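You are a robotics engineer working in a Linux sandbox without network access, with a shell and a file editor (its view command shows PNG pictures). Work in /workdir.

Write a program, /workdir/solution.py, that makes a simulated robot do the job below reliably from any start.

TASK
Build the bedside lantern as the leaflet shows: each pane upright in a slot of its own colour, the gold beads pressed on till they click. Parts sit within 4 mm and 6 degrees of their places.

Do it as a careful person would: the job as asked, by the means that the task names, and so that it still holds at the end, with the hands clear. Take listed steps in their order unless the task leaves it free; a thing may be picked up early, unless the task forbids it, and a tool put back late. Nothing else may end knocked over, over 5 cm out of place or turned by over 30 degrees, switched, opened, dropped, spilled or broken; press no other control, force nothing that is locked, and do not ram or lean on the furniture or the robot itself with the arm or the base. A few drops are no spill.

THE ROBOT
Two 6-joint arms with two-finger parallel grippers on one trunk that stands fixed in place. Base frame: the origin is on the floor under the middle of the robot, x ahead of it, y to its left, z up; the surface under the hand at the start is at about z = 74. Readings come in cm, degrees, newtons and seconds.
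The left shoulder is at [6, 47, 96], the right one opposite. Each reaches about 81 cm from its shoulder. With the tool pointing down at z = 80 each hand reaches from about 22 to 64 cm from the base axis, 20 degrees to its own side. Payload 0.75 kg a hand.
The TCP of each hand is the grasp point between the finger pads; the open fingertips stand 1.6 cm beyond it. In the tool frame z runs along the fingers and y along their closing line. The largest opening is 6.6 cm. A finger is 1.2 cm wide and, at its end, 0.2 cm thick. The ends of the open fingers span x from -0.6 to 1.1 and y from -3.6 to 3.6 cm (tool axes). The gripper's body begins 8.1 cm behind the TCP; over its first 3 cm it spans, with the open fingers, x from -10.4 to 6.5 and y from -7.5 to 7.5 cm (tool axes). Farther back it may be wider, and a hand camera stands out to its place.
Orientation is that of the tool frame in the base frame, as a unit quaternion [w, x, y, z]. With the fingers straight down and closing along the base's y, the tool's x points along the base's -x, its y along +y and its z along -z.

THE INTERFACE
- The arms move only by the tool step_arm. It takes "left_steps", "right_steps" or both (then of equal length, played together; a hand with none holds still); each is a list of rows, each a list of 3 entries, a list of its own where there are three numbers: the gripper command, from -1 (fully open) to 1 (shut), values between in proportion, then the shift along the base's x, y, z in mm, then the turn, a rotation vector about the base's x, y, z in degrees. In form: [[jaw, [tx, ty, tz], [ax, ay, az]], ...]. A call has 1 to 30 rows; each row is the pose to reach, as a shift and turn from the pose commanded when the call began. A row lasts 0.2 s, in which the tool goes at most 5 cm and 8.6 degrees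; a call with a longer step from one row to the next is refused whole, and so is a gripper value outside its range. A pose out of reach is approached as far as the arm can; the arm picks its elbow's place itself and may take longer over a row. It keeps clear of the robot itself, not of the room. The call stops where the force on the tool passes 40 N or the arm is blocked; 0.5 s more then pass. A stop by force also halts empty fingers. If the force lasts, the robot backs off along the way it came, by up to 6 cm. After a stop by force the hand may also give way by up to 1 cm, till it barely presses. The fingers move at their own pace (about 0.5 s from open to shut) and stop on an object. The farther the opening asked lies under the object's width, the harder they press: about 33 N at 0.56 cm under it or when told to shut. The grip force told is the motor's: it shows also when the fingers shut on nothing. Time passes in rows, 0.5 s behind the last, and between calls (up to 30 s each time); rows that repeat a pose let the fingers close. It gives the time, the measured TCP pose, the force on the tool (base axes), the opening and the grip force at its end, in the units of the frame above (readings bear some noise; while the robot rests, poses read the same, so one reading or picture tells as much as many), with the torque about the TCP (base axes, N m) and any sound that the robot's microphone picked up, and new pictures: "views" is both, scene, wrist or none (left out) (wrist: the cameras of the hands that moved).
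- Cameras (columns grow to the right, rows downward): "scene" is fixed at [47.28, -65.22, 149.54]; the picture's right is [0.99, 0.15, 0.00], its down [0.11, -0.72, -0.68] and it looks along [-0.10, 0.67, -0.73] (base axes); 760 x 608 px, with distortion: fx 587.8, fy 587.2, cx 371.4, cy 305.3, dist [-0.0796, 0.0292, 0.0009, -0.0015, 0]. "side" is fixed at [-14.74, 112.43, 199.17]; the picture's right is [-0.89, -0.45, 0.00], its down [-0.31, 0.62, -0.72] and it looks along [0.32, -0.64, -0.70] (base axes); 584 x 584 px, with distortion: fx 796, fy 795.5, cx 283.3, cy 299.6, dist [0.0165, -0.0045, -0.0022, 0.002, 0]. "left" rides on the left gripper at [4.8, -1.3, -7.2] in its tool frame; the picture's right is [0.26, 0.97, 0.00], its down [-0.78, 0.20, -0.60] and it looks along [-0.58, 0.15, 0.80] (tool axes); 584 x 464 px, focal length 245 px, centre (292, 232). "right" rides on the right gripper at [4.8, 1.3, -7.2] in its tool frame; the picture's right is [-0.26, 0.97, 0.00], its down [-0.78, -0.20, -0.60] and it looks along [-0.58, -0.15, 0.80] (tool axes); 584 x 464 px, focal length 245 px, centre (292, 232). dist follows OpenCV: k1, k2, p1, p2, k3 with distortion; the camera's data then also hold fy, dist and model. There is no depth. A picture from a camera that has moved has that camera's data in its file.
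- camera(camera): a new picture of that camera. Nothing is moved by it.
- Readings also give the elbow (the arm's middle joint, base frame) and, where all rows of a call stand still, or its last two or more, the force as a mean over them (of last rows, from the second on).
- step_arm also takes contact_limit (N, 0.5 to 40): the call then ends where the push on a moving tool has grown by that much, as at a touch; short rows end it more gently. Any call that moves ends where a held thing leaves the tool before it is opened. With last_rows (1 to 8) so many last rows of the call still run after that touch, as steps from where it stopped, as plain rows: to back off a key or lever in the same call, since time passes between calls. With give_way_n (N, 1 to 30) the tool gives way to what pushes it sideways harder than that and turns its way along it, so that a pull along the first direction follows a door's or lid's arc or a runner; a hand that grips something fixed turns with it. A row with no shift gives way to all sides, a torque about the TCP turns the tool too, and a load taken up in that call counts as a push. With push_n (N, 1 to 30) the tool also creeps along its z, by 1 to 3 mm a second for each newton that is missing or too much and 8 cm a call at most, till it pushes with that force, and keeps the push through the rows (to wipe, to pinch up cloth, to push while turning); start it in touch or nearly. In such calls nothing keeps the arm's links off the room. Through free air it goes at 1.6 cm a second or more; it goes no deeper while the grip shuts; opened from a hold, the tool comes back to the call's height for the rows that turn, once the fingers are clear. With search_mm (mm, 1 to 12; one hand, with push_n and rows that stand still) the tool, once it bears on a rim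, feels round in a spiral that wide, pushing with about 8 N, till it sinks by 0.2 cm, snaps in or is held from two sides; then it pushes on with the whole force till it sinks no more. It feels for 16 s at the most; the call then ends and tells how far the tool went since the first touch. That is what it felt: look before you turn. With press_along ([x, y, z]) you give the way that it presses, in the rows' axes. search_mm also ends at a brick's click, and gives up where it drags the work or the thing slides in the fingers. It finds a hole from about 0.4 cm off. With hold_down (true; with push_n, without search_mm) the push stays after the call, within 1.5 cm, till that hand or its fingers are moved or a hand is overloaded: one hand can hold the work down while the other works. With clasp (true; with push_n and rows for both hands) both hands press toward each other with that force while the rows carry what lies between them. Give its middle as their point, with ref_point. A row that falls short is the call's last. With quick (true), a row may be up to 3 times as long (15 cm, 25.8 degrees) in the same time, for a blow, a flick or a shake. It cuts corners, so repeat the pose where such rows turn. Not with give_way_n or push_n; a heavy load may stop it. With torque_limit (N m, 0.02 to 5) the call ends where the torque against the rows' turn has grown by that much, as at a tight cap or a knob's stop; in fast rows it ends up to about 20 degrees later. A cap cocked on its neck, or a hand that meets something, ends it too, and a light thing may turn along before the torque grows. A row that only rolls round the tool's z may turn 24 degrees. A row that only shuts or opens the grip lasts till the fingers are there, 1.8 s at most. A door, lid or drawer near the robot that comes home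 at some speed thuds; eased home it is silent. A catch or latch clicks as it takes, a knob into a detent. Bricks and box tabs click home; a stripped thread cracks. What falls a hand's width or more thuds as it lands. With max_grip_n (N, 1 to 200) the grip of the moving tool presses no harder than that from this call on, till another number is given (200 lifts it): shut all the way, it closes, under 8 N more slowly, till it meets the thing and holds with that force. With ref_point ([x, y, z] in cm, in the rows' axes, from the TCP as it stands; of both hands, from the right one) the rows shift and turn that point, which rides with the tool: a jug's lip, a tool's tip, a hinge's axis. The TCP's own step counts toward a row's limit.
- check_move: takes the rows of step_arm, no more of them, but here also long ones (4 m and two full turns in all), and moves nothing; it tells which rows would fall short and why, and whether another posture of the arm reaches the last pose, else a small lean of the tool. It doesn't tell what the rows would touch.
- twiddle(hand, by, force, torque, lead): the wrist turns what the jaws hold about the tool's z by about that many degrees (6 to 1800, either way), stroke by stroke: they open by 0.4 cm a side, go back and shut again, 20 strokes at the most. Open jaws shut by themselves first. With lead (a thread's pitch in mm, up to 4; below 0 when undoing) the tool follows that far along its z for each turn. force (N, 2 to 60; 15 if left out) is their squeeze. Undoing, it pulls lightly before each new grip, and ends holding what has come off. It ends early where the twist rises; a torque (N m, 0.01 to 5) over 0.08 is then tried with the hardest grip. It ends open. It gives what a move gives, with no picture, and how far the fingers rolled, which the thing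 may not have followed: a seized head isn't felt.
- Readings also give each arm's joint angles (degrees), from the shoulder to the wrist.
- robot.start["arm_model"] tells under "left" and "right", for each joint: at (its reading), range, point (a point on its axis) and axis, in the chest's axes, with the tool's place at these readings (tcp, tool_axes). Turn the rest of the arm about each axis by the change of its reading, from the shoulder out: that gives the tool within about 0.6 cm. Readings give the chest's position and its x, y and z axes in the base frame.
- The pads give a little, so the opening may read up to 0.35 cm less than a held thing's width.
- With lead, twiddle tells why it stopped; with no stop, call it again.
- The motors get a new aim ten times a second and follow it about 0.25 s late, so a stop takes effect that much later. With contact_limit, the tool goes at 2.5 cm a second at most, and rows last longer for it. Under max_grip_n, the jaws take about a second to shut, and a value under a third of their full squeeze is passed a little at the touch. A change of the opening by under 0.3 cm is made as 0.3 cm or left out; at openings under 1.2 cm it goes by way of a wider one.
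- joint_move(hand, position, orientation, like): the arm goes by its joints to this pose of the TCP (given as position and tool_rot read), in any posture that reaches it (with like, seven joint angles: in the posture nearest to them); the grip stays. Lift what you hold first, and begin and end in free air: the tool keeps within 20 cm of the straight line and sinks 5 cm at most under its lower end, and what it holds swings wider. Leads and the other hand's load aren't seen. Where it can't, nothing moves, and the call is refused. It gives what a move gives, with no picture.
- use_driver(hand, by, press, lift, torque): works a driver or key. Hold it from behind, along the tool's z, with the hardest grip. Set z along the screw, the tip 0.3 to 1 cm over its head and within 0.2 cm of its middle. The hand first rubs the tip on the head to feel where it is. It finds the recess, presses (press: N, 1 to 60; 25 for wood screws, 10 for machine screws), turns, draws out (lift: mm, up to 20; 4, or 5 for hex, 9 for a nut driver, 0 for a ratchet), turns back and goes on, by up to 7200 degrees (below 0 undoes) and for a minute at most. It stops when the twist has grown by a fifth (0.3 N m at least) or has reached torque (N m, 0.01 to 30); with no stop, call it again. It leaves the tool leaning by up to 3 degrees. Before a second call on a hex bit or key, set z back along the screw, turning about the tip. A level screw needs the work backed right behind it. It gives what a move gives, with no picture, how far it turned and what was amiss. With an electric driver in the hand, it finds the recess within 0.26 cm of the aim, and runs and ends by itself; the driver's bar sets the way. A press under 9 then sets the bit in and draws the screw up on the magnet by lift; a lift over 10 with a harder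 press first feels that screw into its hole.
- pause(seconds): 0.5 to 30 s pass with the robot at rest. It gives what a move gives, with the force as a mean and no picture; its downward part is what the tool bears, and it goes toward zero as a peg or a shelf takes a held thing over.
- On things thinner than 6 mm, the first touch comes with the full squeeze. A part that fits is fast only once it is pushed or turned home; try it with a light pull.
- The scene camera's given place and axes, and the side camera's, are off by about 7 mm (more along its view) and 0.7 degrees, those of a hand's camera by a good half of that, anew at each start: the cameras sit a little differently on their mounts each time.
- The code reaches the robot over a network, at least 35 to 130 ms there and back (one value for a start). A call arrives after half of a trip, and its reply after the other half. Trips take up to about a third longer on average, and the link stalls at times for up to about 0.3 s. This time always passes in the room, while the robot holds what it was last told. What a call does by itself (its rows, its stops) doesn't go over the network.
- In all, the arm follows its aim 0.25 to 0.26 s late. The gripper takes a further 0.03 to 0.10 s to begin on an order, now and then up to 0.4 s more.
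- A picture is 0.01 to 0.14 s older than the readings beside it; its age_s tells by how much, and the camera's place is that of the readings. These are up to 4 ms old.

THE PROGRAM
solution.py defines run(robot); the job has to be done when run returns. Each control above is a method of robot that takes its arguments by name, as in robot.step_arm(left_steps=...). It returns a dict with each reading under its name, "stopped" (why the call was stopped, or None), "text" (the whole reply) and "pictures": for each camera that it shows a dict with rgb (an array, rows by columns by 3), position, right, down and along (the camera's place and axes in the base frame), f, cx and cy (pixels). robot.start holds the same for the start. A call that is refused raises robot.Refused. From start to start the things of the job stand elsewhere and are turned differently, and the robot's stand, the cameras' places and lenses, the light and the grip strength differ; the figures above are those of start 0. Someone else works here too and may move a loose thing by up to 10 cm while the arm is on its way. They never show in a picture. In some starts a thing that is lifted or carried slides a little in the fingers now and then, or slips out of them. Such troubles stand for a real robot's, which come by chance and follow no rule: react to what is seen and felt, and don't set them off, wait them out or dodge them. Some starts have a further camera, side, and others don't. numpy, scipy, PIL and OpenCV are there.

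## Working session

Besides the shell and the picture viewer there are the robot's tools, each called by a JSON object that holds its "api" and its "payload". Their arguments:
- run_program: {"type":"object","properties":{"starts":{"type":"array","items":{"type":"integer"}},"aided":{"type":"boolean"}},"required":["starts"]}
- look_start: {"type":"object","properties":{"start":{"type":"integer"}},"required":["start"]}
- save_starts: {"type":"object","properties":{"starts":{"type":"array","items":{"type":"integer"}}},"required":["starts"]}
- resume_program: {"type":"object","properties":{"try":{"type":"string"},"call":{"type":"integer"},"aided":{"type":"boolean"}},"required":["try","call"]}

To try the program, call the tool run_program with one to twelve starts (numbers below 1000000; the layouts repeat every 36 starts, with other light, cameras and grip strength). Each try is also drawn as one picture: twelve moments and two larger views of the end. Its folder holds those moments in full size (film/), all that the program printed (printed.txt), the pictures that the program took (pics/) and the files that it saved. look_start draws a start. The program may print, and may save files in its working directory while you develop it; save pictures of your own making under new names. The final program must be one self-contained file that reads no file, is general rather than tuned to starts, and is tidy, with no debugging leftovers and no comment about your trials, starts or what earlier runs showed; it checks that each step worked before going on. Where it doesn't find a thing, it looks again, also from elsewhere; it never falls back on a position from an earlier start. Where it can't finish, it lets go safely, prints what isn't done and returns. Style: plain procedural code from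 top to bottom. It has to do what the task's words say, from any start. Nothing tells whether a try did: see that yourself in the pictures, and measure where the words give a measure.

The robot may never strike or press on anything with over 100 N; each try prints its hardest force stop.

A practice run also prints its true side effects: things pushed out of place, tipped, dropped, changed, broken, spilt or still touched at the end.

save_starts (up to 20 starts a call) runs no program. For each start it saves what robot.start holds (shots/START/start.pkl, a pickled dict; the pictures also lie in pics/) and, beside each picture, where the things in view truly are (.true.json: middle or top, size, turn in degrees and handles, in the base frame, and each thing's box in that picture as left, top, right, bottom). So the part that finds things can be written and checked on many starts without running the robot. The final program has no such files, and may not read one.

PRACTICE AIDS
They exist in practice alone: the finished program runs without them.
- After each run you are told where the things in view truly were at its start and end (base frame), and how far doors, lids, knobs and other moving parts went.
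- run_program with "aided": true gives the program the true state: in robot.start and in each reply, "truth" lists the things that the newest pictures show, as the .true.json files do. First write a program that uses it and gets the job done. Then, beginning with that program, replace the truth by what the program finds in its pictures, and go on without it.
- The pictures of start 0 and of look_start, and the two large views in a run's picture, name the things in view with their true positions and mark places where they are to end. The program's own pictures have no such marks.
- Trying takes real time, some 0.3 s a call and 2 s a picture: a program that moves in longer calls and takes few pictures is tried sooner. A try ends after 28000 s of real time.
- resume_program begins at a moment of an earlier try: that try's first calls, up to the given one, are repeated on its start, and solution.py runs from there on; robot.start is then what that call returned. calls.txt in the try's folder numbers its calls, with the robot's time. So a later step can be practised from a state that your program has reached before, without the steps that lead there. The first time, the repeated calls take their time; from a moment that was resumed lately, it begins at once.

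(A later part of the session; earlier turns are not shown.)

```bash
cd /workdir && cat src/e_arm.py src/f_model.py src/g_look.py
```

```text
# ---------------------------------------------------------------- the arms

HANDS = ("left", "right")
OTHER = {"left": "right", "right": "left"}
SHOULDER = {"left": np.array([6.0, 47.0, 96.0]), "right": np.array([6.0, -47.0, 96.0])}
ELBOW_OFFSET, UPPER_ARM, FOREARM, WRIST = 5.955, 30.0, 30.0, 19.97
JOINT_AXES = "zyyzyz"
LINKS = shift(np.array([[0, 0, 0], [0, 0, 0], [ELBOW_OFFSET, 0, UPPER_ARM], [0, 0, FOREARM], [0, 0, 0], [0, 0, 0]], float))
JOINT_LOW, JOINT_HIGH = np.array([-100, -60, 24, -135, 10, -165]), np.array([100, 68.5, 165, 135, 120, 165])
FINGERS_DOWN = turn("y", 180)
WIDEST = 6.6

FINGER = np.vstack([box((-0.17, 0.83), (0, 0.13), (1.65,)), box((-2.6, 2.3), (0.6, 2.6), (-4.6, -7.1))])
GRIPPER_BOXES = [((-1.75, 1.6), (-7.5, 7.5), (-9.6, -7.1)), ((-11.8, 0), (-2.6, 2.6), (-15, -10.3)),
                 ((-2.7, 2.7), (-2.7, 2.7), (-22, -9.6)), ((2, 6.6), (-2.5, 2.5), (-10.3, -7.6))]
FINGER_SHAPES = [shape([solid(FINGER * (1, side, 1), GREY, edges=False)]) for side in (1, -1)]
GRIPPER_SHAPE = shape([solid(box(*b), GREY, edges=False) for b in GRIPPER_BOXES])
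LINK_SHAPE = shape([solid(box((-3.5, 3.5), (-3.5, 3.5), (-3, FOREARM)), GREY, edges=False)])


def chain(joints):
    """The frames of the six joints and of the tool, from the shoulder."""
    frames, T = [], np.eye(4)
    for k, axis in enumerate(JOINT_AXES):
        T = T @ LINKS[k] @ turn(axis, joints[..., k])
        frames.append(T)
    return frames + [T @ shift(0, 0, WRIST)]


def solve_joints(T):
    """Joint angles, elbow up, for tool poses given from the shoulder; an arm that is too short comes out straight."""
    wrist = T[..., :3, 3] - WRIST * T[..., :3, 2]
    upper, lean = np.hypot(ELBOW_OFFSET, UPPER_ARM), np.arctan2(ELBOW_OFFSET, UPPER_ARM)
    bend = np.arccos(np.clip((np.sum(wrist ** 2, axis=-1) - upper ** 2 - FOREARM ** 2) / (2 * upper * FOREARM), -1, 1))
    slope = np.arctan2(np.hypot(wrist[..., 0], wrist[..., 1]), wrist[..., 2])
    shoulder = np.degrees(slope - np.arctan2(FOREARM * np.sin(bend), upper + FOREARM * np.cos(bend)) - lean)
    waist, elbow = heading(wrist), np.degrees(bend + lean)
    M = turn("y", -shoulder - elbow) @ turn("z", -waist) @ T
    return np.stack([waist, shoulder, elbow, heading(M[..., :2, 2]), np.degrees(np.arccos(np.clip(M[..., 2, 2], -1, 1))),
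                     np.degrees(np.arctan2(M[..., 2, 1], -M[..., 2, 0]))], axis=-1)


def within_limits(joints):
    return np.all((joints > JOINT_LOW) & (joints < JOINT_HIGH), axis=-1)


# ---------------------------------------------------------------- the model: frames whose errors are estimated together

def spread(lengths, angles):
    return np.concatenate([np.broadcast_to(lengths, 3), np.broadcast_to(angles, 3)])


FLAT = spread((1, 1, 0), (0, 0, 1))
SWAY = spread(0.05, 0.12)


def set_frame(world, name, parent, T, doubt, **facts):
    """Hangs a frame, new or not, on a parent; doubt is the spread of its pose, about its own axes."""
    if name not in world["frames"]:
        count = len(world["error"])
        world["frames"][name] = {"slot": slice(count, count + 6)}
        world["error"], world["cov"] = np.pad(world["error"], (0, 6)), np.pad(world["cov"], (0, 6))
    frame = world["frames"][name]
    frame.update(parent=parent, pose=T, **facts)
    world["error"][frame["slot"]] = world["cov"][frame["slot"]] = world["cov"][:, frame["slot"]] = 0
    world["cov"][frame["slot"], frame["slot"]] = np.diag(np.square(doubt))


def add_doubt(world, name, doubt, pivot=None):
    """Allows for a further motion of a frame, about the axes of the pivot (a pose in the room) if there is one."""
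    slot = world["frames"][name]["slot"]
    root = np.diag(doubt) if pivot is None else carry_over(inverse(placed(world, name)) @ pivot) * doubt
    world["cov"][slot, slot] += root @ root.T


def arm_frames(world, hand, joints):
    """Where the joints and the tool truly are when the joints read like this."""
    offsets = world["error"][world["frames"][hand + " joints"]["slot"]]
    base = placed(world, hand + " base")
    return [base @ T for T in chain(joints + offsets)]


def joints_for(world, hand, T):
    """The joint readings at which the tool truly has this pose."""
    sway, offsets = (world["error"][world["frames"][name]["slot"]] for name in (hand, hand + " joints"))
    return solve_joints(inverse(placed(world, hand + " base")) @ T @ inverse(twist(sway))) - offsets


def placed(world, name):
    """The pose of a frame in the room, as best known."""
    if name is None:
        return np.eye(4)
    frame = world["frames"][name]
    above = arm_frames(world, name, world[name]["joints"])[6] if name in HANDS else placed(world, frame["parent"])
    return above @ frame["pose"] @ twist(world["error"][frame["slot"]])


def motion(world, name):
    """How the frame moves in the room (as a twist) for each of the estimated errors."""
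    if name is None:
        return np.zeros((6, len(world["error"])))
    frame = world["frames"][name]
    M = motion(world, frame["parent"])
    M[:, frame["slot"]] = carry_over(placed(world, name))
    if name in HANDS:
        joints = zip(arm_frames(world, name, world[name]["joints"]), JOINT_AXES)
        M[:, world["frames"][name + " joints"]["slot"]] = np.transpose(
            [carry_over(T)[:, 3 + "xyz".index(axis)] for T, axis in joints])
    return M


def doubt_between(world, name, other, point):
    """Largest spread of a point that rides with one frame, as seen from another."""
    J = np.c_[np.eye(3), np.radians(np.cross(point, np.eye(3)))] @ (motion(world, name) - motion(world, other))
    return np.sqrt(np.linalg.eigvalsh(J[:2] @ world["cov"] @ J[:2].T)[-1])


def things(world, kind=""):
    """Names of the things of a kind whose place is known."""
    return [name for name, frame in world["frames"].items() if frame.get("known") and frame["kind"].endswith(kind)]


def kind_of(world, name):
    return KINDS[world["frames"][name]["kind"]]


def scenery(world):
    """The names of the known things, and their shapes and poses followed by those of the arms."""
    names = things(world)
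    bodies = [(kind_of(world, name)["shape"], placed(world, name)) for name in names]
    for hand in HANDS:
        tool, links = placed(world, hand), arm_frames(world, hand, world[hand]["joints"])
        bodies += [(GRIPPER_SHAPE, tool), (LINK_SHAPE, links[1]), (LINK_SHAPE, links[2])]
        bodies += [(finger, tool @ shift(0, side * world[hand]["gap"] / 2)) for finger, side in zip(FINGER_SHAPES, (1, -1))]
    return names, bodies


def take_readings(world, reply):
    """Notes the arms' readings; the part of a hand's error that comes from play in the joints changes as they move."""
    for hand in HANDS:
        arm, (w, x, y, z) = world[hand], reply[hand + "_tool_rot"]
        read = pose(Rotation.from_quat([x, y, z, w]).as_matrix(), reply[hand + "_position"] - SHOULDER[hand])
        joints = solve_joints(read)
        moved = np.abs(joints - arm.get("joints", joints)).max()
        if moved > 0.1:
            kept, slot = 0.85 * np.exp(-moved / 20), world["frames"][hand]["slot"]
            world["error"][slot] *= kept
            world["cov"][slot] *= kept
            world["cov"][:, slot] *= kept
            add_doubt(world, hand, SWAY * np.sqrt(1 - kept ** 2))
        arm.update(read=read, joints=joints, gap=reply[hand + "_grip_width"], force=np.array(reply[hand + "_contact_force"]))


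def new_world(robot):
    world = {"robot": robot, "frames": {}, "error": np.zeros(0), "cov": np.zeros((0, 0)), "random": np.random.default_rng(1)}
    for hand in HANDS:
        world[hand] = {"jaw": -1.0, "holds": None}
        set_frame(world, hand + " base", None, shift(SHOULDER[hand]), spread(0.4, 0.6))
        set_frame(world, hand + " joints", None, np.eye(4), (1.2, 1.2, 1.5, 3.0, 2.0, 3.0))
        set_frame(world, hand, hand + " base", np.eye(4), SWAY)
    take_readings(world, robot.start)
    for hand in HANDS:
        world[hand]["command"] = world[hand]["read"]
    for camera, picture in robot.start["pictures"].items():
        stated = prepare(picture)["stated"]
        if camera in HANDS:
            set_frame(world, camera + " camera", camera, inverse(placed(world, camera)) @ stated, spread(0.35, 0.45))
        else:
            set_frame(world, camera + " camera", None, stated, spread((0.6, 0.6, 1.2), 0.7))
    return world


# ---------------------------------------------------------------- matching the model to a picture

GOOD_FIT = 0.33


def samples(world, view, wanted, spacing, most):
    """Edge samples of the wanted things, with how they move in the picture for each of the estimated errors."""
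    names, bodies = scenery(world)
    camera = placed(world, view["camera"])
    s = edge_samples(view, camera, bodies, [names.index(name) for name in wanted], spacing, most)
    if s is None:
        return None
    p = apply(inverse(camera), s["point"])
    pull = view["f"] / p[:, 2, None, None] * (camera[:3, :2].T - (p[:, :2] / p[:, 2:])[..., None] * camera[:3, 2])
    pull = np.concatenate([pull, np.radians(np.cross(s["point"][:, None], pull))], axis=2)
    s["slope"], own = np.zeros((len(p), 2, len(world["error"]))), motion(world, view["camera"])
    for b in np.unique(s["body"]):
        s["slope"][s["body"] == b] = pull[s["body"] == b] @ (motion(world, names[b]) - own)
    s["across"], s["name"] = np.einsum("ni,nij->nj", s["normal"], s["slope"]), np.array(names)[s["body"]]
    return s


def sweep(world, view, wanted):
    """Tries many errors within the model's doubt and keeps those that suit the picture best; returns their score."""
    s = samples(world, view, wanted, 4.0, max(120 // len(wanted), 60))
    if s is None:
        return 0.0
    s = {key: v[::1 + len(v) // 200] for key, v in s.items()}
    variance, shapes = np.linalg.eigh(s["across"] @ world["cov"] @ s["across"].T)
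    variance, shapes = np.maximum(variance[-7:], 1e-6), shapes[:, -7:]
    modes, sizes = world["cov"] @ s["across"].T @ shapes / np.sqrt(variance), np.sqrt(variance / len(shapes))
    moves = (s["slope"] @ modes).reshape(-1, len(sizes)).T
    width = float(np.clip(np.round(sizes[-1] / 4), 1.5, 5))
    count = int(np.clip(4 * np.prod(np.maximum(2.5 * sizes / width, 1)), 60, 4000))
    tries = np.vstack([0 * sizes, 1.3 * world["random"].normal(size=(count, len(sizes))) * (sizes > 0.3 * width)])
    for width in (width, max(0.7 * width, 1.5), max(0.45 * width, 1.5), 1.5):
        pixels = s["pixel"] + (tries @ moves).reshape(len(tries), -1, 2)
        scores = edge_scores(view, s, pixels, s["normal"], width) * np.exp(-0.008 * np.sum(tries ** 2, axis=1))
        best = tries[np.argsort(-scores)[:6]]
        steps = world["random"].normal(size=(30, *best.shape)) * np.minimum(0.55 * width / sizes, 0.5)
        tries = np.vstack([best, *(best + steps)])
    world["error"] += modes @ best[0]
    return scores.max()


def absorb(world, view, wanted):
    """Corrects the model by the edges of the wanted things. Returns for each (how well it fits, its count of samples)."""
    prior, cov, fits = world["error"].copy(), world["cov"], {}
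    if wanted:
        sweep(world, view, wanted)
    for reach, widths in ((5, (2.5, 2.5, 2, 1.5, 1.2)), (3, (1.2, 1, 0.9, 0.8))):
        s = samples(world, view, wanted, 3.0, 300)
        if s is None:
            world["error"] = prior
            return fits
        J, start = s["across"], world["error"].copy()
        offsets, likely = edge_candidates(view, s, reach)
        doubt, counts = np.sqrt(np.sum(J @ cov * J, axis=1) + 0.8 ** 2), np.bincount(s["body"])[s["body"]]
        for width in widths:
            width = np.minimum(width, doubt)
            near = likely * np.exp(-0.5 * ((offsets - (J @ (world["error"] - start))[:, None]) / width[:, None]) ** 2)
            total = near.sum(1)
            match, target = total / (total + 0.2), np.sum(near * offsets, axis=1) / (total + 1e-9)
            weighted = J.T * (match / width ** 2 / (1 + counts / 40))
            after = np.linalg.solve(np.eye(len(cov)) + cov @ (weighted @ J), cov)
            world["error"] = prior + after @ (weighted @ (target + J @ (start - prior)))
        fits.update({name: (match[s["name"] == name].mean(), np.sum(s["name"] == name)) for name in map(str, set(s["name"]))})
        wanted = [name for name in wanted if name in fits and fits[name][0] > GOOD_FIT and fits[name][1] >= 8]
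    if wanted:
        world["cov"] = (after + after.T) / 2
    else:
        world["error"] = prior
    return fits


def hunt(world, view, name, parent, guesses, doubt, along=()):
    """Puts a thing at the best of several guessed poses, each tried with some leeway; returns the score."""
    error, best = world["error"].copy(), (-1, None)
    for T in guesses:
        set_frame(world, name, parent, T, np.zeros(6), known=True)
        add_doubt(world, name, doubt, placed(world, parent) @ shift(apply(T, middle_of(world, name))))
        score = sweep(world, view, [name, *along])
        best = max(best, (score, inverse(placed(world, parent)) @ placed(world, name)), key=lambda b: b[0])
        world["error"] = error.copy()
    set_frame(world, name, parent, best[1], np.zeros(6))
    add_doubt(world, name, np.minimum(doubt, spread(1.0, 8.0)), placed(world, parent) @ shift(apply(best[1], middle_of(world, name))))
    return best[0]


def middle_of(world, name):
    points = kind_of(world, name)["shape"]["points"]
    return (points.min(0) + points.max(0)) / 2


def allow_slip(world, name, amount):
    """Allows for a thing having slid by about this much, in the fingers that hold it or on what it rests on."""
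    parent = world["frames"][name]["parent"]
    if parent in HANDS:
        add_doubt(world, name, amount * spread((1, 0.06, 1), (0.9, 14, 0.9)), placed(world, parent) @ shift(0.3, 0, 1.0))
    else:
        middle = apply(placed(world, name), middle_of(world, name))
        add_doubt(world, name, amount * spread((1, 1, 0.05), (0.5, 0.5, 8)), shift(middle))


def poor(fit):
    return fit is not None and fit[0] < GOOD_FIT and fit[1] >= 14


def good(fit):
    return fit is not None and fit[0] > 0.42 and fit[1] >= 12


def study(world, view, unsure=()):
    """Matches first the things that have lain still, which fixes the camera, then each thing that may have moved."""
    alone = [name for name in things(world) if name in unsure or world["frames"][name]["parent"] in HANDS]
    fits = absorb(world, view, [name for name in things(world) if name not in alone])
    for name in alone:
        fits.update(absorb(world, view, [name]))
        if poor(fits.get(name)):
            before = world["error"].copy(), world["cov"].copy()
            allow_slip(world, name, 0.8)
            fit = absorb(world, view, [name]).get(name)
            if good(fit):
                fits[name] = fit
            else:
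                world["error"], world["cov"] = before
    return fits


def weigh_ends(world, view, name):
    """Tests which end of a bead has the hole, and turns the bead round in the model if the evidence says so."""
    frame, error, cov = world["frames"][name], world["error"].copy(), world["cov"].copy()
    poses, fits = [frame["pose"] @ twist(error[frame["slot"]])], []
    poses.append(poses[0] @ shift(0, 0, BEAD_LENGTH) @ turn("x", 180))
    for T in poses:
        set_frame(world, name, frame["parent"], T, spread(0.06, (3, 3, 0)))
        fits.append(absorb(world, view, [name]).get(name, (0, 0)))
        world["error"], world["cov"] = error.copy(), cov.copy()
    frame["evidence"] = frame.get("evidence", 0) + (fits[0][0] - fits[1][0]) * min(fits[0][1], fits[1][1])
    DEBUG("ends", name, view["camera"], fits, frame["evidence"])
    set_frame(world, name, frame["parent"], poses[int(frame["evidence"] < 0)], spread(0.06, (3, 3, 0)), evidence=abs(frame["evidence"]))
    absorb(world, view, [name])


# ---------------------------------------------------------------- finding things

def open_ground(world, view):
    """The picture's colours without their cast, and how far each is from the bare board or table expected there."""
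    camera, (names, bodies) = placed(world, view["camera"]), scenery(world)
    pixels = np.stack(np.meshgrid(*(np.arange(1.5, size, 4) for size in view["size"])), axis=-1)
    _, which, part, _ = cast(bodies, camera[:3, 3], rays_through(view, camera, pixels.reshape(-1, 2)))
    ground = np.where(which == names.index("board"), part, -1).reshape(pixels.shape[:2])
    wood = look_up(view["tint"], pixels)[ground == 0]
    colours = view["tint"] - (np.median(wood, axis=0) - tint(WOOD) if len(wood) > 50 else 0)
    ground = cv2.resize(ground.astype(np.float32), tuple(map(int, view["size"])), interpolation=cv2.INTER_NEAREST)
    unlike = np.where(ground == 1, colour_distance(colours, CLOTH), colour_distance(colours, WOOD))
    return colours, unlike * (cv2.erode(ground, np.ones((5, 5))) >= 0)


def colour_distance(colours, rgb):
    return np.min([np.linalg.norm(colours - tint(shade * np.array(rgb)), axis=-1) for shade in (1.2, 0.9, 0.65, 0.45)], axis=0)


def colour_spots(world, view, ground, kind):
    """The rays, in the board's frame, to patches of the kind's colour that the model does not explain; largest first."""
    colours, unlike = ground
    mask = (colour_distance(colours, KINDS[kind]["colour"]) < np.minimum(0.8 * unlike - 0.03, 0.35)).astype(np.uint8)
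    _, _, stats, centres = cv2.connectedComponentsWithStats(cv2.morphologyEx(mask, cv2.MORPH_CLOSE, np.ones((3, 3))))
    camera = inverse(placed(world, "board")) @ placed(world, view["camera"])
    rays, eye = rays_through(view, camera, centres[1:]), camera[:3, 3]
    distance = (eye[2] - 1.0) / np.maximum(-rays[:, 2], 0.01)
    spots, area = eye + rays * distance[:, None], stats[1:, cv2.CC_STAT_AREA] * (distance / view["f"]) ** 2
    outline = np.prod(np.sort(np.ptp(KINDS[kind]["shape"]["points"], axis=0))[1:])
    fair = (area > 0.12 * outline) & (area < 2.5 * outline) & (distance < 0.2 * view["f"])
    fair &= (np.abs(spots[:, 0] + 4) < 22) & (np.abs(spots[:, 1]) < 56)
    return [(eye, rays[k]) for k in np.argsort(-area) if fair[k]]


def ground_height(x, y):
    """Height of the board or table at a place in the board's frame."""
    return 0.0 if BOARD_X[0] < x < BOARD_X[1] and BOARD_Y[0] < y < BOARD_Y[1] else -BOARD_THICKNESS


def resting_guesses(world, name, eye, ray):
    """Poses in the board's frame in which the thing could rest with its middle on the ray."""
    kind, guesses = kind_of(world, name), []
    for rest in kind["rests"]:
        height = apply(rest, middle_of(world, name))[2]
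        x, y, _ = eye + ray * (height - eye[2]) / ray[2]
        x, y, z = eye + ray * (height + ground_height(x, y) - eye[2]) / ray[2]
        yaws = np.arange(0, kind["period"], 20) if rest[2, 2] > 0.5 else np.arange(0, 360, 30)
        guesses += list(shift(x, y, z - height) @ turn("z", yaws) @ rest)
    return guesses


def missing(world, kind=""):
    return [name for name, frame in world["frames"].items() if frame.get("known") is False and frame["kind"].endswith(kind)]


def discover(world, view):
    """Looks in a studied picture for the things whose place is not known."""
    ground = None
    for kind in dict.fromkeys(world["frames"][name]["kind"] for name in missing(world)):
        if kind == "bead" and missing(world, "plinth") + missing(world, "roof"):
            continue
        ground = ground or open_ground(world, view)
        leeway = 0.3 + 0.12 * np.ptp(KINDS[kind]["shape"]["points"], axis=0).max()
        for eye, ray in colour_spots(world, view, ground, kind)[:8]:
            if not missing(world, kind):
                break
            name, before = missing(world, kind)[0], (world["error"].copy(), world["cov"].copy())
            score = hunt(world, view, name, "board", resting_guesses(world, name, eye, ray), spread((leeway, leeway, 0.03), (0.3, 0.3, 10)))
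            fit, count = absorb(world, view, [name]).get(name, (0, 0))
            middles = [apply(placed(world, other), middle_of(world, other)) for other in things(world, kind)]
            twins = np.linalg.norm(middles - apply(placed(world, name), middle_of(world, name)), axis=1) < 1.5
            DEBUG(name, view["camera"], score, fit, count, apply(placed(world, name), middle_of(world, name)))
            if count >= 14 and (score + fit) / 2 > 0.36 + 1.2 / np.sqrt(count) and twins.sum() == 1:
                world["frames"][name].update(seat=None, sightings=0, misses=0, evidence=0)
                ground = None if not missing(world) else open_ground(world, view)
            else:
                world["frames"][name]["known"] = False
                world["error"], world["cov"] = before


def lay_out(world, view):
    """Enters the kit in the model and finds the board by the posts and panes that stand on it."""
    set_frame(world, "board", None, np.eye(4), np.zeros(6), kind="board", known=True)
    for k in range(6):
        set_frame(world, f"post {k}", "board", POST_STANDS[k], spread((0.04, 0.04, 0.02), (0.3, 0.3, 0)),
                  kind="post", known=True)
        set_frame(world, f"pane {k}", "board", PANE_STANDS[k], spread((0.05, 0.1, 0.02), (0.2, 2, 0.5)),
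                  kind=STAND_COLOURS[k] + " pane", known=True)
    for name in ["plinth", "roof", "candle"] + [f"bead {k}" for k in range(6)]:
        set_frame(world, name, "board", np.eye(4), np.zeros(6), kind=name.split()[0], known=False)
    guesses = [shift(x, y, TABLE_HEIGHT + BOARD_THICKNESS) for x in range(38, 71, 8) for y in range(-20, 29, 8)]
    return hunt(world, view, "board", None, guesses, spread((3, 3, 0.2), (0.1, 0.1, 2.5)), things(world, "post") + things(world, "pane"))
```

```bash
cd /workdir && cat src/h_plan.py
```

```text
# ---------------------------------------------------------------- keeping clear of things

CELL, MAP_CORNER, MAP_CELLS = 0.25, np.array([0.0, -75.0]), (400, 600)
FINGERTIP, FINGER_BACK, BODY, TRAVEL = range(4)
MARGINS = ((0.25, 0.1), (0.5, 0.4), (1.25, 1.0), (2.0, 1.5))  # sideways and upward, for each of the above


def skin(points, spacing):
    """Points spread over the hull of the given ones."""
    n = int(2 * np.ptp(points, axis=0).max() / spacing) + 2
    shares = np.array([(i, j, n - i - j) for i in range(n + 1) for j in range(n + 1 - i)]) / n
    dense = np.vstack([points, *(shares @ points[ConvexHull(points).simplices])])
    return dense[np.unique(np.round(dense / spacing), axis=0, return_index=True)[1]]


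FINGER_SKIN = np.vstack([FINGER[:4], skin(FINGER, 1.0)])
GRIPPER_SKIN = np.vstack([skin(box(*b), 2.2) for b in GRIPPER_BOXES])
LINK_SKIN = skin(LINK_SHAPE["points"], 3.5)
SKIN_MARGINS = np.r_[np.tile(np.where(FINGER_SKIN[:, 2] > -1.2, FINGERTIP, FINGER_BACK), 2),
                     np.full(len(GRIPPER_SKIN), BODY), np.full(2 * len(LINK_SKIN), TRAVEL)]
PART_SKINS = {kind: skin(KINDS[kind]["shape"]["points"], 1.2) for kind in KINDS if kind != "board"}


def height_maps(world, without=None, extra=()):
    """The height of the top of whatever stands on the table, once for each margin."""
    bodies = [(kind_of(world, name)["shape"], placed(world, name)) for name in things(world)
              if name != without and world["frames"][name]["parent"] not in HANDS]
    tops = np.full(MAP_CELLS, TABLE_HEIGHT - 2, np.float32)
    solids = [apply(T, s["points"]) for body, T in [*bodies, *extra] for s in body["solids"]]
    for points in sorted(solids, key=lambda points: points[:, 2].max()):
        corners = (16 * (points[:, 1::-1] - MAP_CORNER[::-1]) / CELL).astype(np.int32)
        cv2.fillConvexPoly(tops, cv2.convexHull(corners), float(points[:, 2].max()), shift=4)
    discs = [cv2.getStructuringElement(cv2.MORPH_ELLIPSE, (2 * round(aside / CELL) + 1,) * 2) for aside, _ in MARGINS]
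    return np.array([cv2.dilate(tops, disc) + above for disc, (_, above) in zip(discs, MARGINS)])


def intrusion(maps, margins, points):
    """How far each point would have to rise to keep its margin."""
    cells = np.clip(np.round((points[..., :2] - MAP_CORNER) / CELL).astype(int), 0, np.array(MAP_CELLS) - 1)
    return maps[margins, cells[..., 0], cells[..., 1]] - points[..., 2]


def arm_points(world, hand, joints, gap):
    """Points on the fingers, the gripper and the links, in the order of SKIN_MARGINS."""
    frames = arm_frames(world, hand, joints)
    half = np.asarray(gap) / 2
    return np.concatenate([apply(frames[6] @ shift(0, half), FINGER_SKIN),
                           apply(frames[6] @ shift(0, -half), FINGER_SKIN * (1, -1, 1)), apply(frames[6], GRIPPER_SKIN),
                           apply(frames[1], LINK_SKIN), apply(frames[2], LINK_SKIN)], axis=-2)


def loaded_points(world, hand, joints, gap=None):
    """Points on the arm and on what it holds."""
    points, name = arm_points(world, hand, joints, gap or world[hand]["gap"]), world[hand]["holds"]
    if name is None:
        return points
    held = arm_frames(world, hand, joints)[6] @ inverse(placed(world, hand)) @ placed(world, name)
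    return np.concatenate([points, apply(held, PART_SKINS[world["frames"][name]["kind"]])], axis=-2)


def apart(points, others):
    """For each set of points, whether it stays well away from the other points."""
    return cKDTree(others.reshape(-1, 3)).query(points, distance_upper_bound=3.5)[0].min(-1) > 3.5


def strain(joints):
    """A cost for postures in which the arm is stretched or its wrist is straight or twisted far."""
    waist, shoulder, elbow, roll, wrist, spin = np.moveaxis(joints, -1, 0)
    excess = [(48 - elbow) / 20, (30 - wrist) / 15, (wrist - 100) / 20, np.abs(roll) / 110, (np.abs(spin) - 110) / 50]
    return np.sum(np.maximum(excess, 0) ** 2, axis=0)


# ---------------------------------------------------------------- ways to grip a part, and where they are possible

def grip_set(period, height, width, azimuths, tilts, pad=(0.3, 0, 1.0), cost=0.0):
    """Tool poses in a part's frame; each grip lists the poses that the part's symmetry makes alike."""
    return [{"tools": shift(0, 0, height) @ turn("z", azimuth + np.arange(0, 360, period)) @ turn("y", -tilt)
             @ FINGERS_DOWN @ shift(-np.array(pad)), "width": width, "point": np.array([0, 0, height]),
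             "opening": min(width + 2.0, WIDEST), "cost": cost + (0.25 if tilt < 0 else 0) + ((abs(tilt) - 35) / 60) ** 2}
            for azimuth in azimuths for tilt in tilts]


TILTS = (-60, -45, -30, -15, 0, 15, 30, 45, 60)
GRIPS = {
    "candle": grip_set(15, 3.8, 3.79, [0], TILTS + (90, -90)),
    "post": grip_set(15, 12.95, 0.67, [0], TILTS + (52, 68, 90, -90)),
    "roof": grip_set(60, 4.4, 2.17, [0, 15, 30, 45], TILTS[1:]),
    "bead": grip_set(15, 1.2, 1.75, [0], TILTS + (75, 90, -90), pad=(0.3, 0, 1.25)),
    **{colour + " pane": grip_set(180, 10.3, 0.52, [90], TILTS + (68,)) + grip_set(180, 10.3, 5.63, [0], TILTS + (68,), cost=0.3)
       for colour in FRAME}}


def stances(world, maps, hand, kind, T, tools, opening, entry=(0, 0, 0)):
    """Rates tool poses (given in the frame T of a part at rest) that are reached and left straight from above.

    Returns their costs (infinite where impossible) and how far the hand must rise from each to travel with the part.
    """
    cost, rise = np.full(len(tools), np.inf), np.zeros(len(tools))
    joints = joints_for(world, hand, T @ tools)
    k = np.flatnonzero(within_limits(joints))
    points = arm_points(world, hand, joints[k], np.broadcast_to(opening, len(tools))[k])
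    free = intrusion(maps, SKIN_MARGINS, points).max(-1) < 0
    k, points = k[free], points[free]
    crowded = np.mean(intrusion(maps, np.minimum(SKIN_MARGINS + 1, TRAVEL), points) > 0, axis=-1)
    load = intrusion(maps, TRAVEL, apply(T, PART_SKINS[kind]) + entry).max()
    rise[k] = np.maximum(intrusion(maps, TRAVEL, points + entry).max(-1), max(load, 3.5)) + 0.5
    above = joints_for(world, hand, shift(entry + rise[k, None] * UP) @ T @ tools[k])
    smooth = within_limits(above) & (np.abs(above - joints[k]).max(-1) < 60)
    cost[k] = np.where(smooth, strain(joints[k]) + 0.3 * strain(above) + 8 * crowded, np.inf)
    return cost, rise


def grip_costs(world, maps, hand, kind, T, entry=(0, 0, 0)):
    """For each grip of a kind of part, the cost of its best stance when the part has this pose."""
    grips = GRIPS[kind]
    openings = np.repeat([grip["opening"] for grip in grips], len(grips[0]["tools"]))
    cost, _ = stances(world, maps, hand, kind, T, np.concatenate([grip["tools"] for grip in grips]), openings, entry)
    return cost.reshape(len(grips), -1).min(1) + [grip["cost"] / 2 for grip in grips]


# ---------------------------------------------------------------- seats: the places where parts are put

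def seat(parent, T, depth=0.0, entry=(0, 0, 0), slack=0.3):
    """depth: how far the part goes in; entry: the side to come from; slack: how well it must be aimed."""
    return {"parent": parent, "pose": T, "depth": depth, "entry": np.array(entry, float), "slack": slack}


RING = seat("plinth", shift(0, 0, DECK), RING_RIM - DECK, slack=0.07)
SLOTS = [seat("plinth", T @ shift(0, 0, DECK), SOCKET_RIM - DECK, slack=0.07) for T in SIDES]
SOCKETS = [seat("plinth", T @ shift(0, 0, DECK), SOCKET_RIM - DECK, 1.2 * T[:3, 0], 0.08) for T in CORNERS]
TOP = seat("plinth", shift(0, 0, DECK + SHOULDER_HEIGHT), POST_HEIGHT - SHOULDER_HEIGHT, slack=0.1)
PINS = [seat("plinth", TOP["pose"] @ T @ shift(0, 0, EAVES), TOP["depth"] - EAVES, slack=0.09) for T in CORNERS]


def seat_pose(world, place):
    return placed(world, place["parent"]) @ place["pose"]


def seat_entry(world, place):
    return placed(world, place["parent"])[:3, :3] @ place["entry"]


def occupant(world, place):
    return next((name for name in things(world) if world["frames"][name].get("seat") is place), None)


def spare_places(world, maps, name):
    """Places where a part may be put down on its way, to be taken again by another grip or the other hand."""
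    kind, board = world["frames"][name]["kind"], placed(world, "board")
    places = [place for place in (SOCKETS if kind == "post" else SLOTS if kind.endswith("pane") else [])
              if occupant(world, place) is None]
    if places and placed(world, name)[2, 2] > 0.8:
        return places
    for rest in KINDS[kind]["rests"]:
        spots = shift(*np.reshape(np.meshgrid(np.arange(-16, 7, 3.0), np.arange(-36, 37, 3.0)), (2, -1)))
        around = apply(board @ spots, PART_SKINS[kind] @ rest[:3, :3].T + rest[:3, 3])
        radius = np.linalg.norm(around[0, :, :2] - (board @ spots[0])[:2, 3], axis=1).max() + 0.5
        disc = np.vstack([lathe([(r, 1.8)], 16) for r in np.linspace(0, radius, 6)])
        spots = spots[intrusion(maps, TRAVEL, apply(board @ spots, disc)).max(-1) < 0]
        for wish in ((-17, 0), (-12, 20), (-12, -20)) if len(spots) else ():
            spot = spots[np.linalg.norm(spots[:, :2, 3] - wish, axis=1).argmin()]
            places += [seat("board", spot @ turn("z", yaw) @ rest) for yaw in ([0] if rest[2, 2] > 0.5 else range(0, 360, 45))]
    return places


def plan_move(world, maps, name, place, detour=True):
    """The next leg of the best way to bring a part to a place: (cost of the whole way, hand, grip, end of the leg)."""
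    kind = world["frames"][name]["kind"]

    def costs(T, entry=(0, 0, 0)):
        return np.array([grip_costs(world, maps, hand, kind, T, entry) for hand in HANDS])

    def leg(cost, rest, end):
        hand, grip = np.unravel_index(cost.argmin(), cost.shape)
        return cost.min() + rest, HANDS[hand], GRIPS[kind][grip], end

    start, finish = costs(placed(world, name)), costs(seat_pose(world, place), seat_entry(world, place))
    legs = [leg(start + finish, 0, place)]
    if detour and legs[0][0] > 6:
        for spare in spare_places(world, maps, name):
            between = costs(seat_pose(world, spare), seat_entry(world, spare))
            legs.append(leg(start + between, (between + finish).min() + 4, spare))
    return min(legs, key=lambda leg: leg[0])


# ---------------------------------------------------------------- paths and viewpoints

PARKED = {hand: np.array([side * -15.0, -18, 110, 0, 70, 0]) for hand, side in zip(HANDS, (1, -1))}


def raised(world, hand, joints, height):
    """Joint angles with the tool at least this high, and drawn in as far as the arm's reach demands."""
    T = arm_frames(world, hand, joints)[6]
    inward = unit((SHOULDER[hand] - T[:3, 3]) * (1, 1, 0)) * np.arange(20.0)[:, None]
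    options = joints_for(world, hand, shift(inward + UP * max(height - T[2, 3], 0)) @ T)
    lifted = options[np.argmax(options[:, 2] > min(joints[2], 34) - 0.5)]
    return lifted if within_limits(lifted) and abs(lifted[3] - joints[3]) < 45 else np.r_[lifted[:3], joints[3:]]


def through(waypoints):
    """Joint angles in short even steps from the first waypoint through the others."""
    steps = []
    for a, b in zip(waypoints, waypoints[1:]):
        fine = chain(np.linspace(a, b, 9))[6]
        pace = np.abs(untwist(inverse(fine[:-1]) @ fine[1:]))
        count = 8 * max(np.linalg.norm(pace[:, :3], axis=1).max() / 3.0, np.linalg.norm(pace[:, 3:], axis=1).max() / 6.0)
        if np.abs(b - a).max() > 0.01:
            steps += list(np.linspace(a, b, int(max(count, np.abs(b - a).max() / 7)) + 2)[1:])
    return np.array(steps or waypoints[-1:])


def route(world, maps, hand, goal):
    """Steps in joint angles that take the hand and its load to the goal, over things and past the other arm."""
    start, other = world[hand]["joints"], loaded_points(world, OTHER[hand], world[OTHER[hand]]["joints"])
    excused = max(intrusion(maps, TRAVEL, loaded_points(world, hand, start)).max(), 0)
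    for between in ([], [PARKED[hand]]):
        for height in (0, 94, 100, 106, 112, 118):
            up, *others = (raised(world, hand, joints, height) for joints in (start, *between, goal))
            rise = through([start, up])
            steps = np.vstack([rise, through([up, *others, goal])])
            points = loaded_points(world, hand, steps)
            allowed = 0.3 + excused * (np.arange(len(steps)) < len(rise))
            if np.all(intrusion(maps, TRAVEL, points).max(-1) < allowed) and apart(points[1:], other).all():
                return steps
    return None


def viewpoints(world, maps, hand, target, wish):
    """Joint angles from which the hand's camera sees the target, and how far each is from the wish.

    The wish is (azimuth, elevation, distance, roll) of the line of sight; an azimuth may be given with alternatives.
    """
    views = np.reshape(np.meshgrid(np.arange(-180, 180, 15), (20, 32, 45, 58, 72), (15, 19, 24, 30, 37),
                                   (0, 60, -60, 150, -150)), (4, -1))
    mount = world["frames"][hand + " camera"]["pose"]
    along = mount[:3, :3] @ unit(np.array([0, -0.35, 1]))
    across = unit(np.cross((0, 1, 0), along))
    sight = pose(np.array([across, np.cross(along, across), along]).T, mount[:3, 3])
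    tools = (shift(target) @ turn("z", views[0]) @ turn("y", views[1] - 90) @ FINGERS_DOWN @ turn("z", views[3])
             @ shift(0, 0, -views[2]) @ inverse(sight))
    joints = joints_for(world, hand, tools)
    cost = (np.min(wrap(views[0] - np.reshape(wish[0], (-1, 1))) ** 2, axis=0) / 35 ** 2 + ((views[1] - wish[1]) / 25) ** 2
            + ((views[2] - wish[2]) / 9) ** 2 + (wrap(views[3] - wish[3]) / 70) ** 2 + 0.5 * strain(joints))
    k = np.flatnonzero(within_limits(joints) & (tools[:, 0, 3] > 22))
    k = k[np.argsort(cost[k])][:250]
    k = k[intrusion(maps, TRAVEL, loaded_points(world, hand, joints[k], WIDEST)).max(-1) < -0.5]
    return joints[k], cost[k]


def hidden_share(world, hand, joints, points, bodies):
    """The share of the points that the bodies would hide from the hand's camera."""
    eye = apply(arm_frames(world, hand, joints)[6], world["frames"][hand + " camera"]["pose"][:3, 3])
    return np.mean(cast(bodies, eye, unit(points - eye))[0] < np.linalg.norm(points - eye, axis=1) - 1.5)
```

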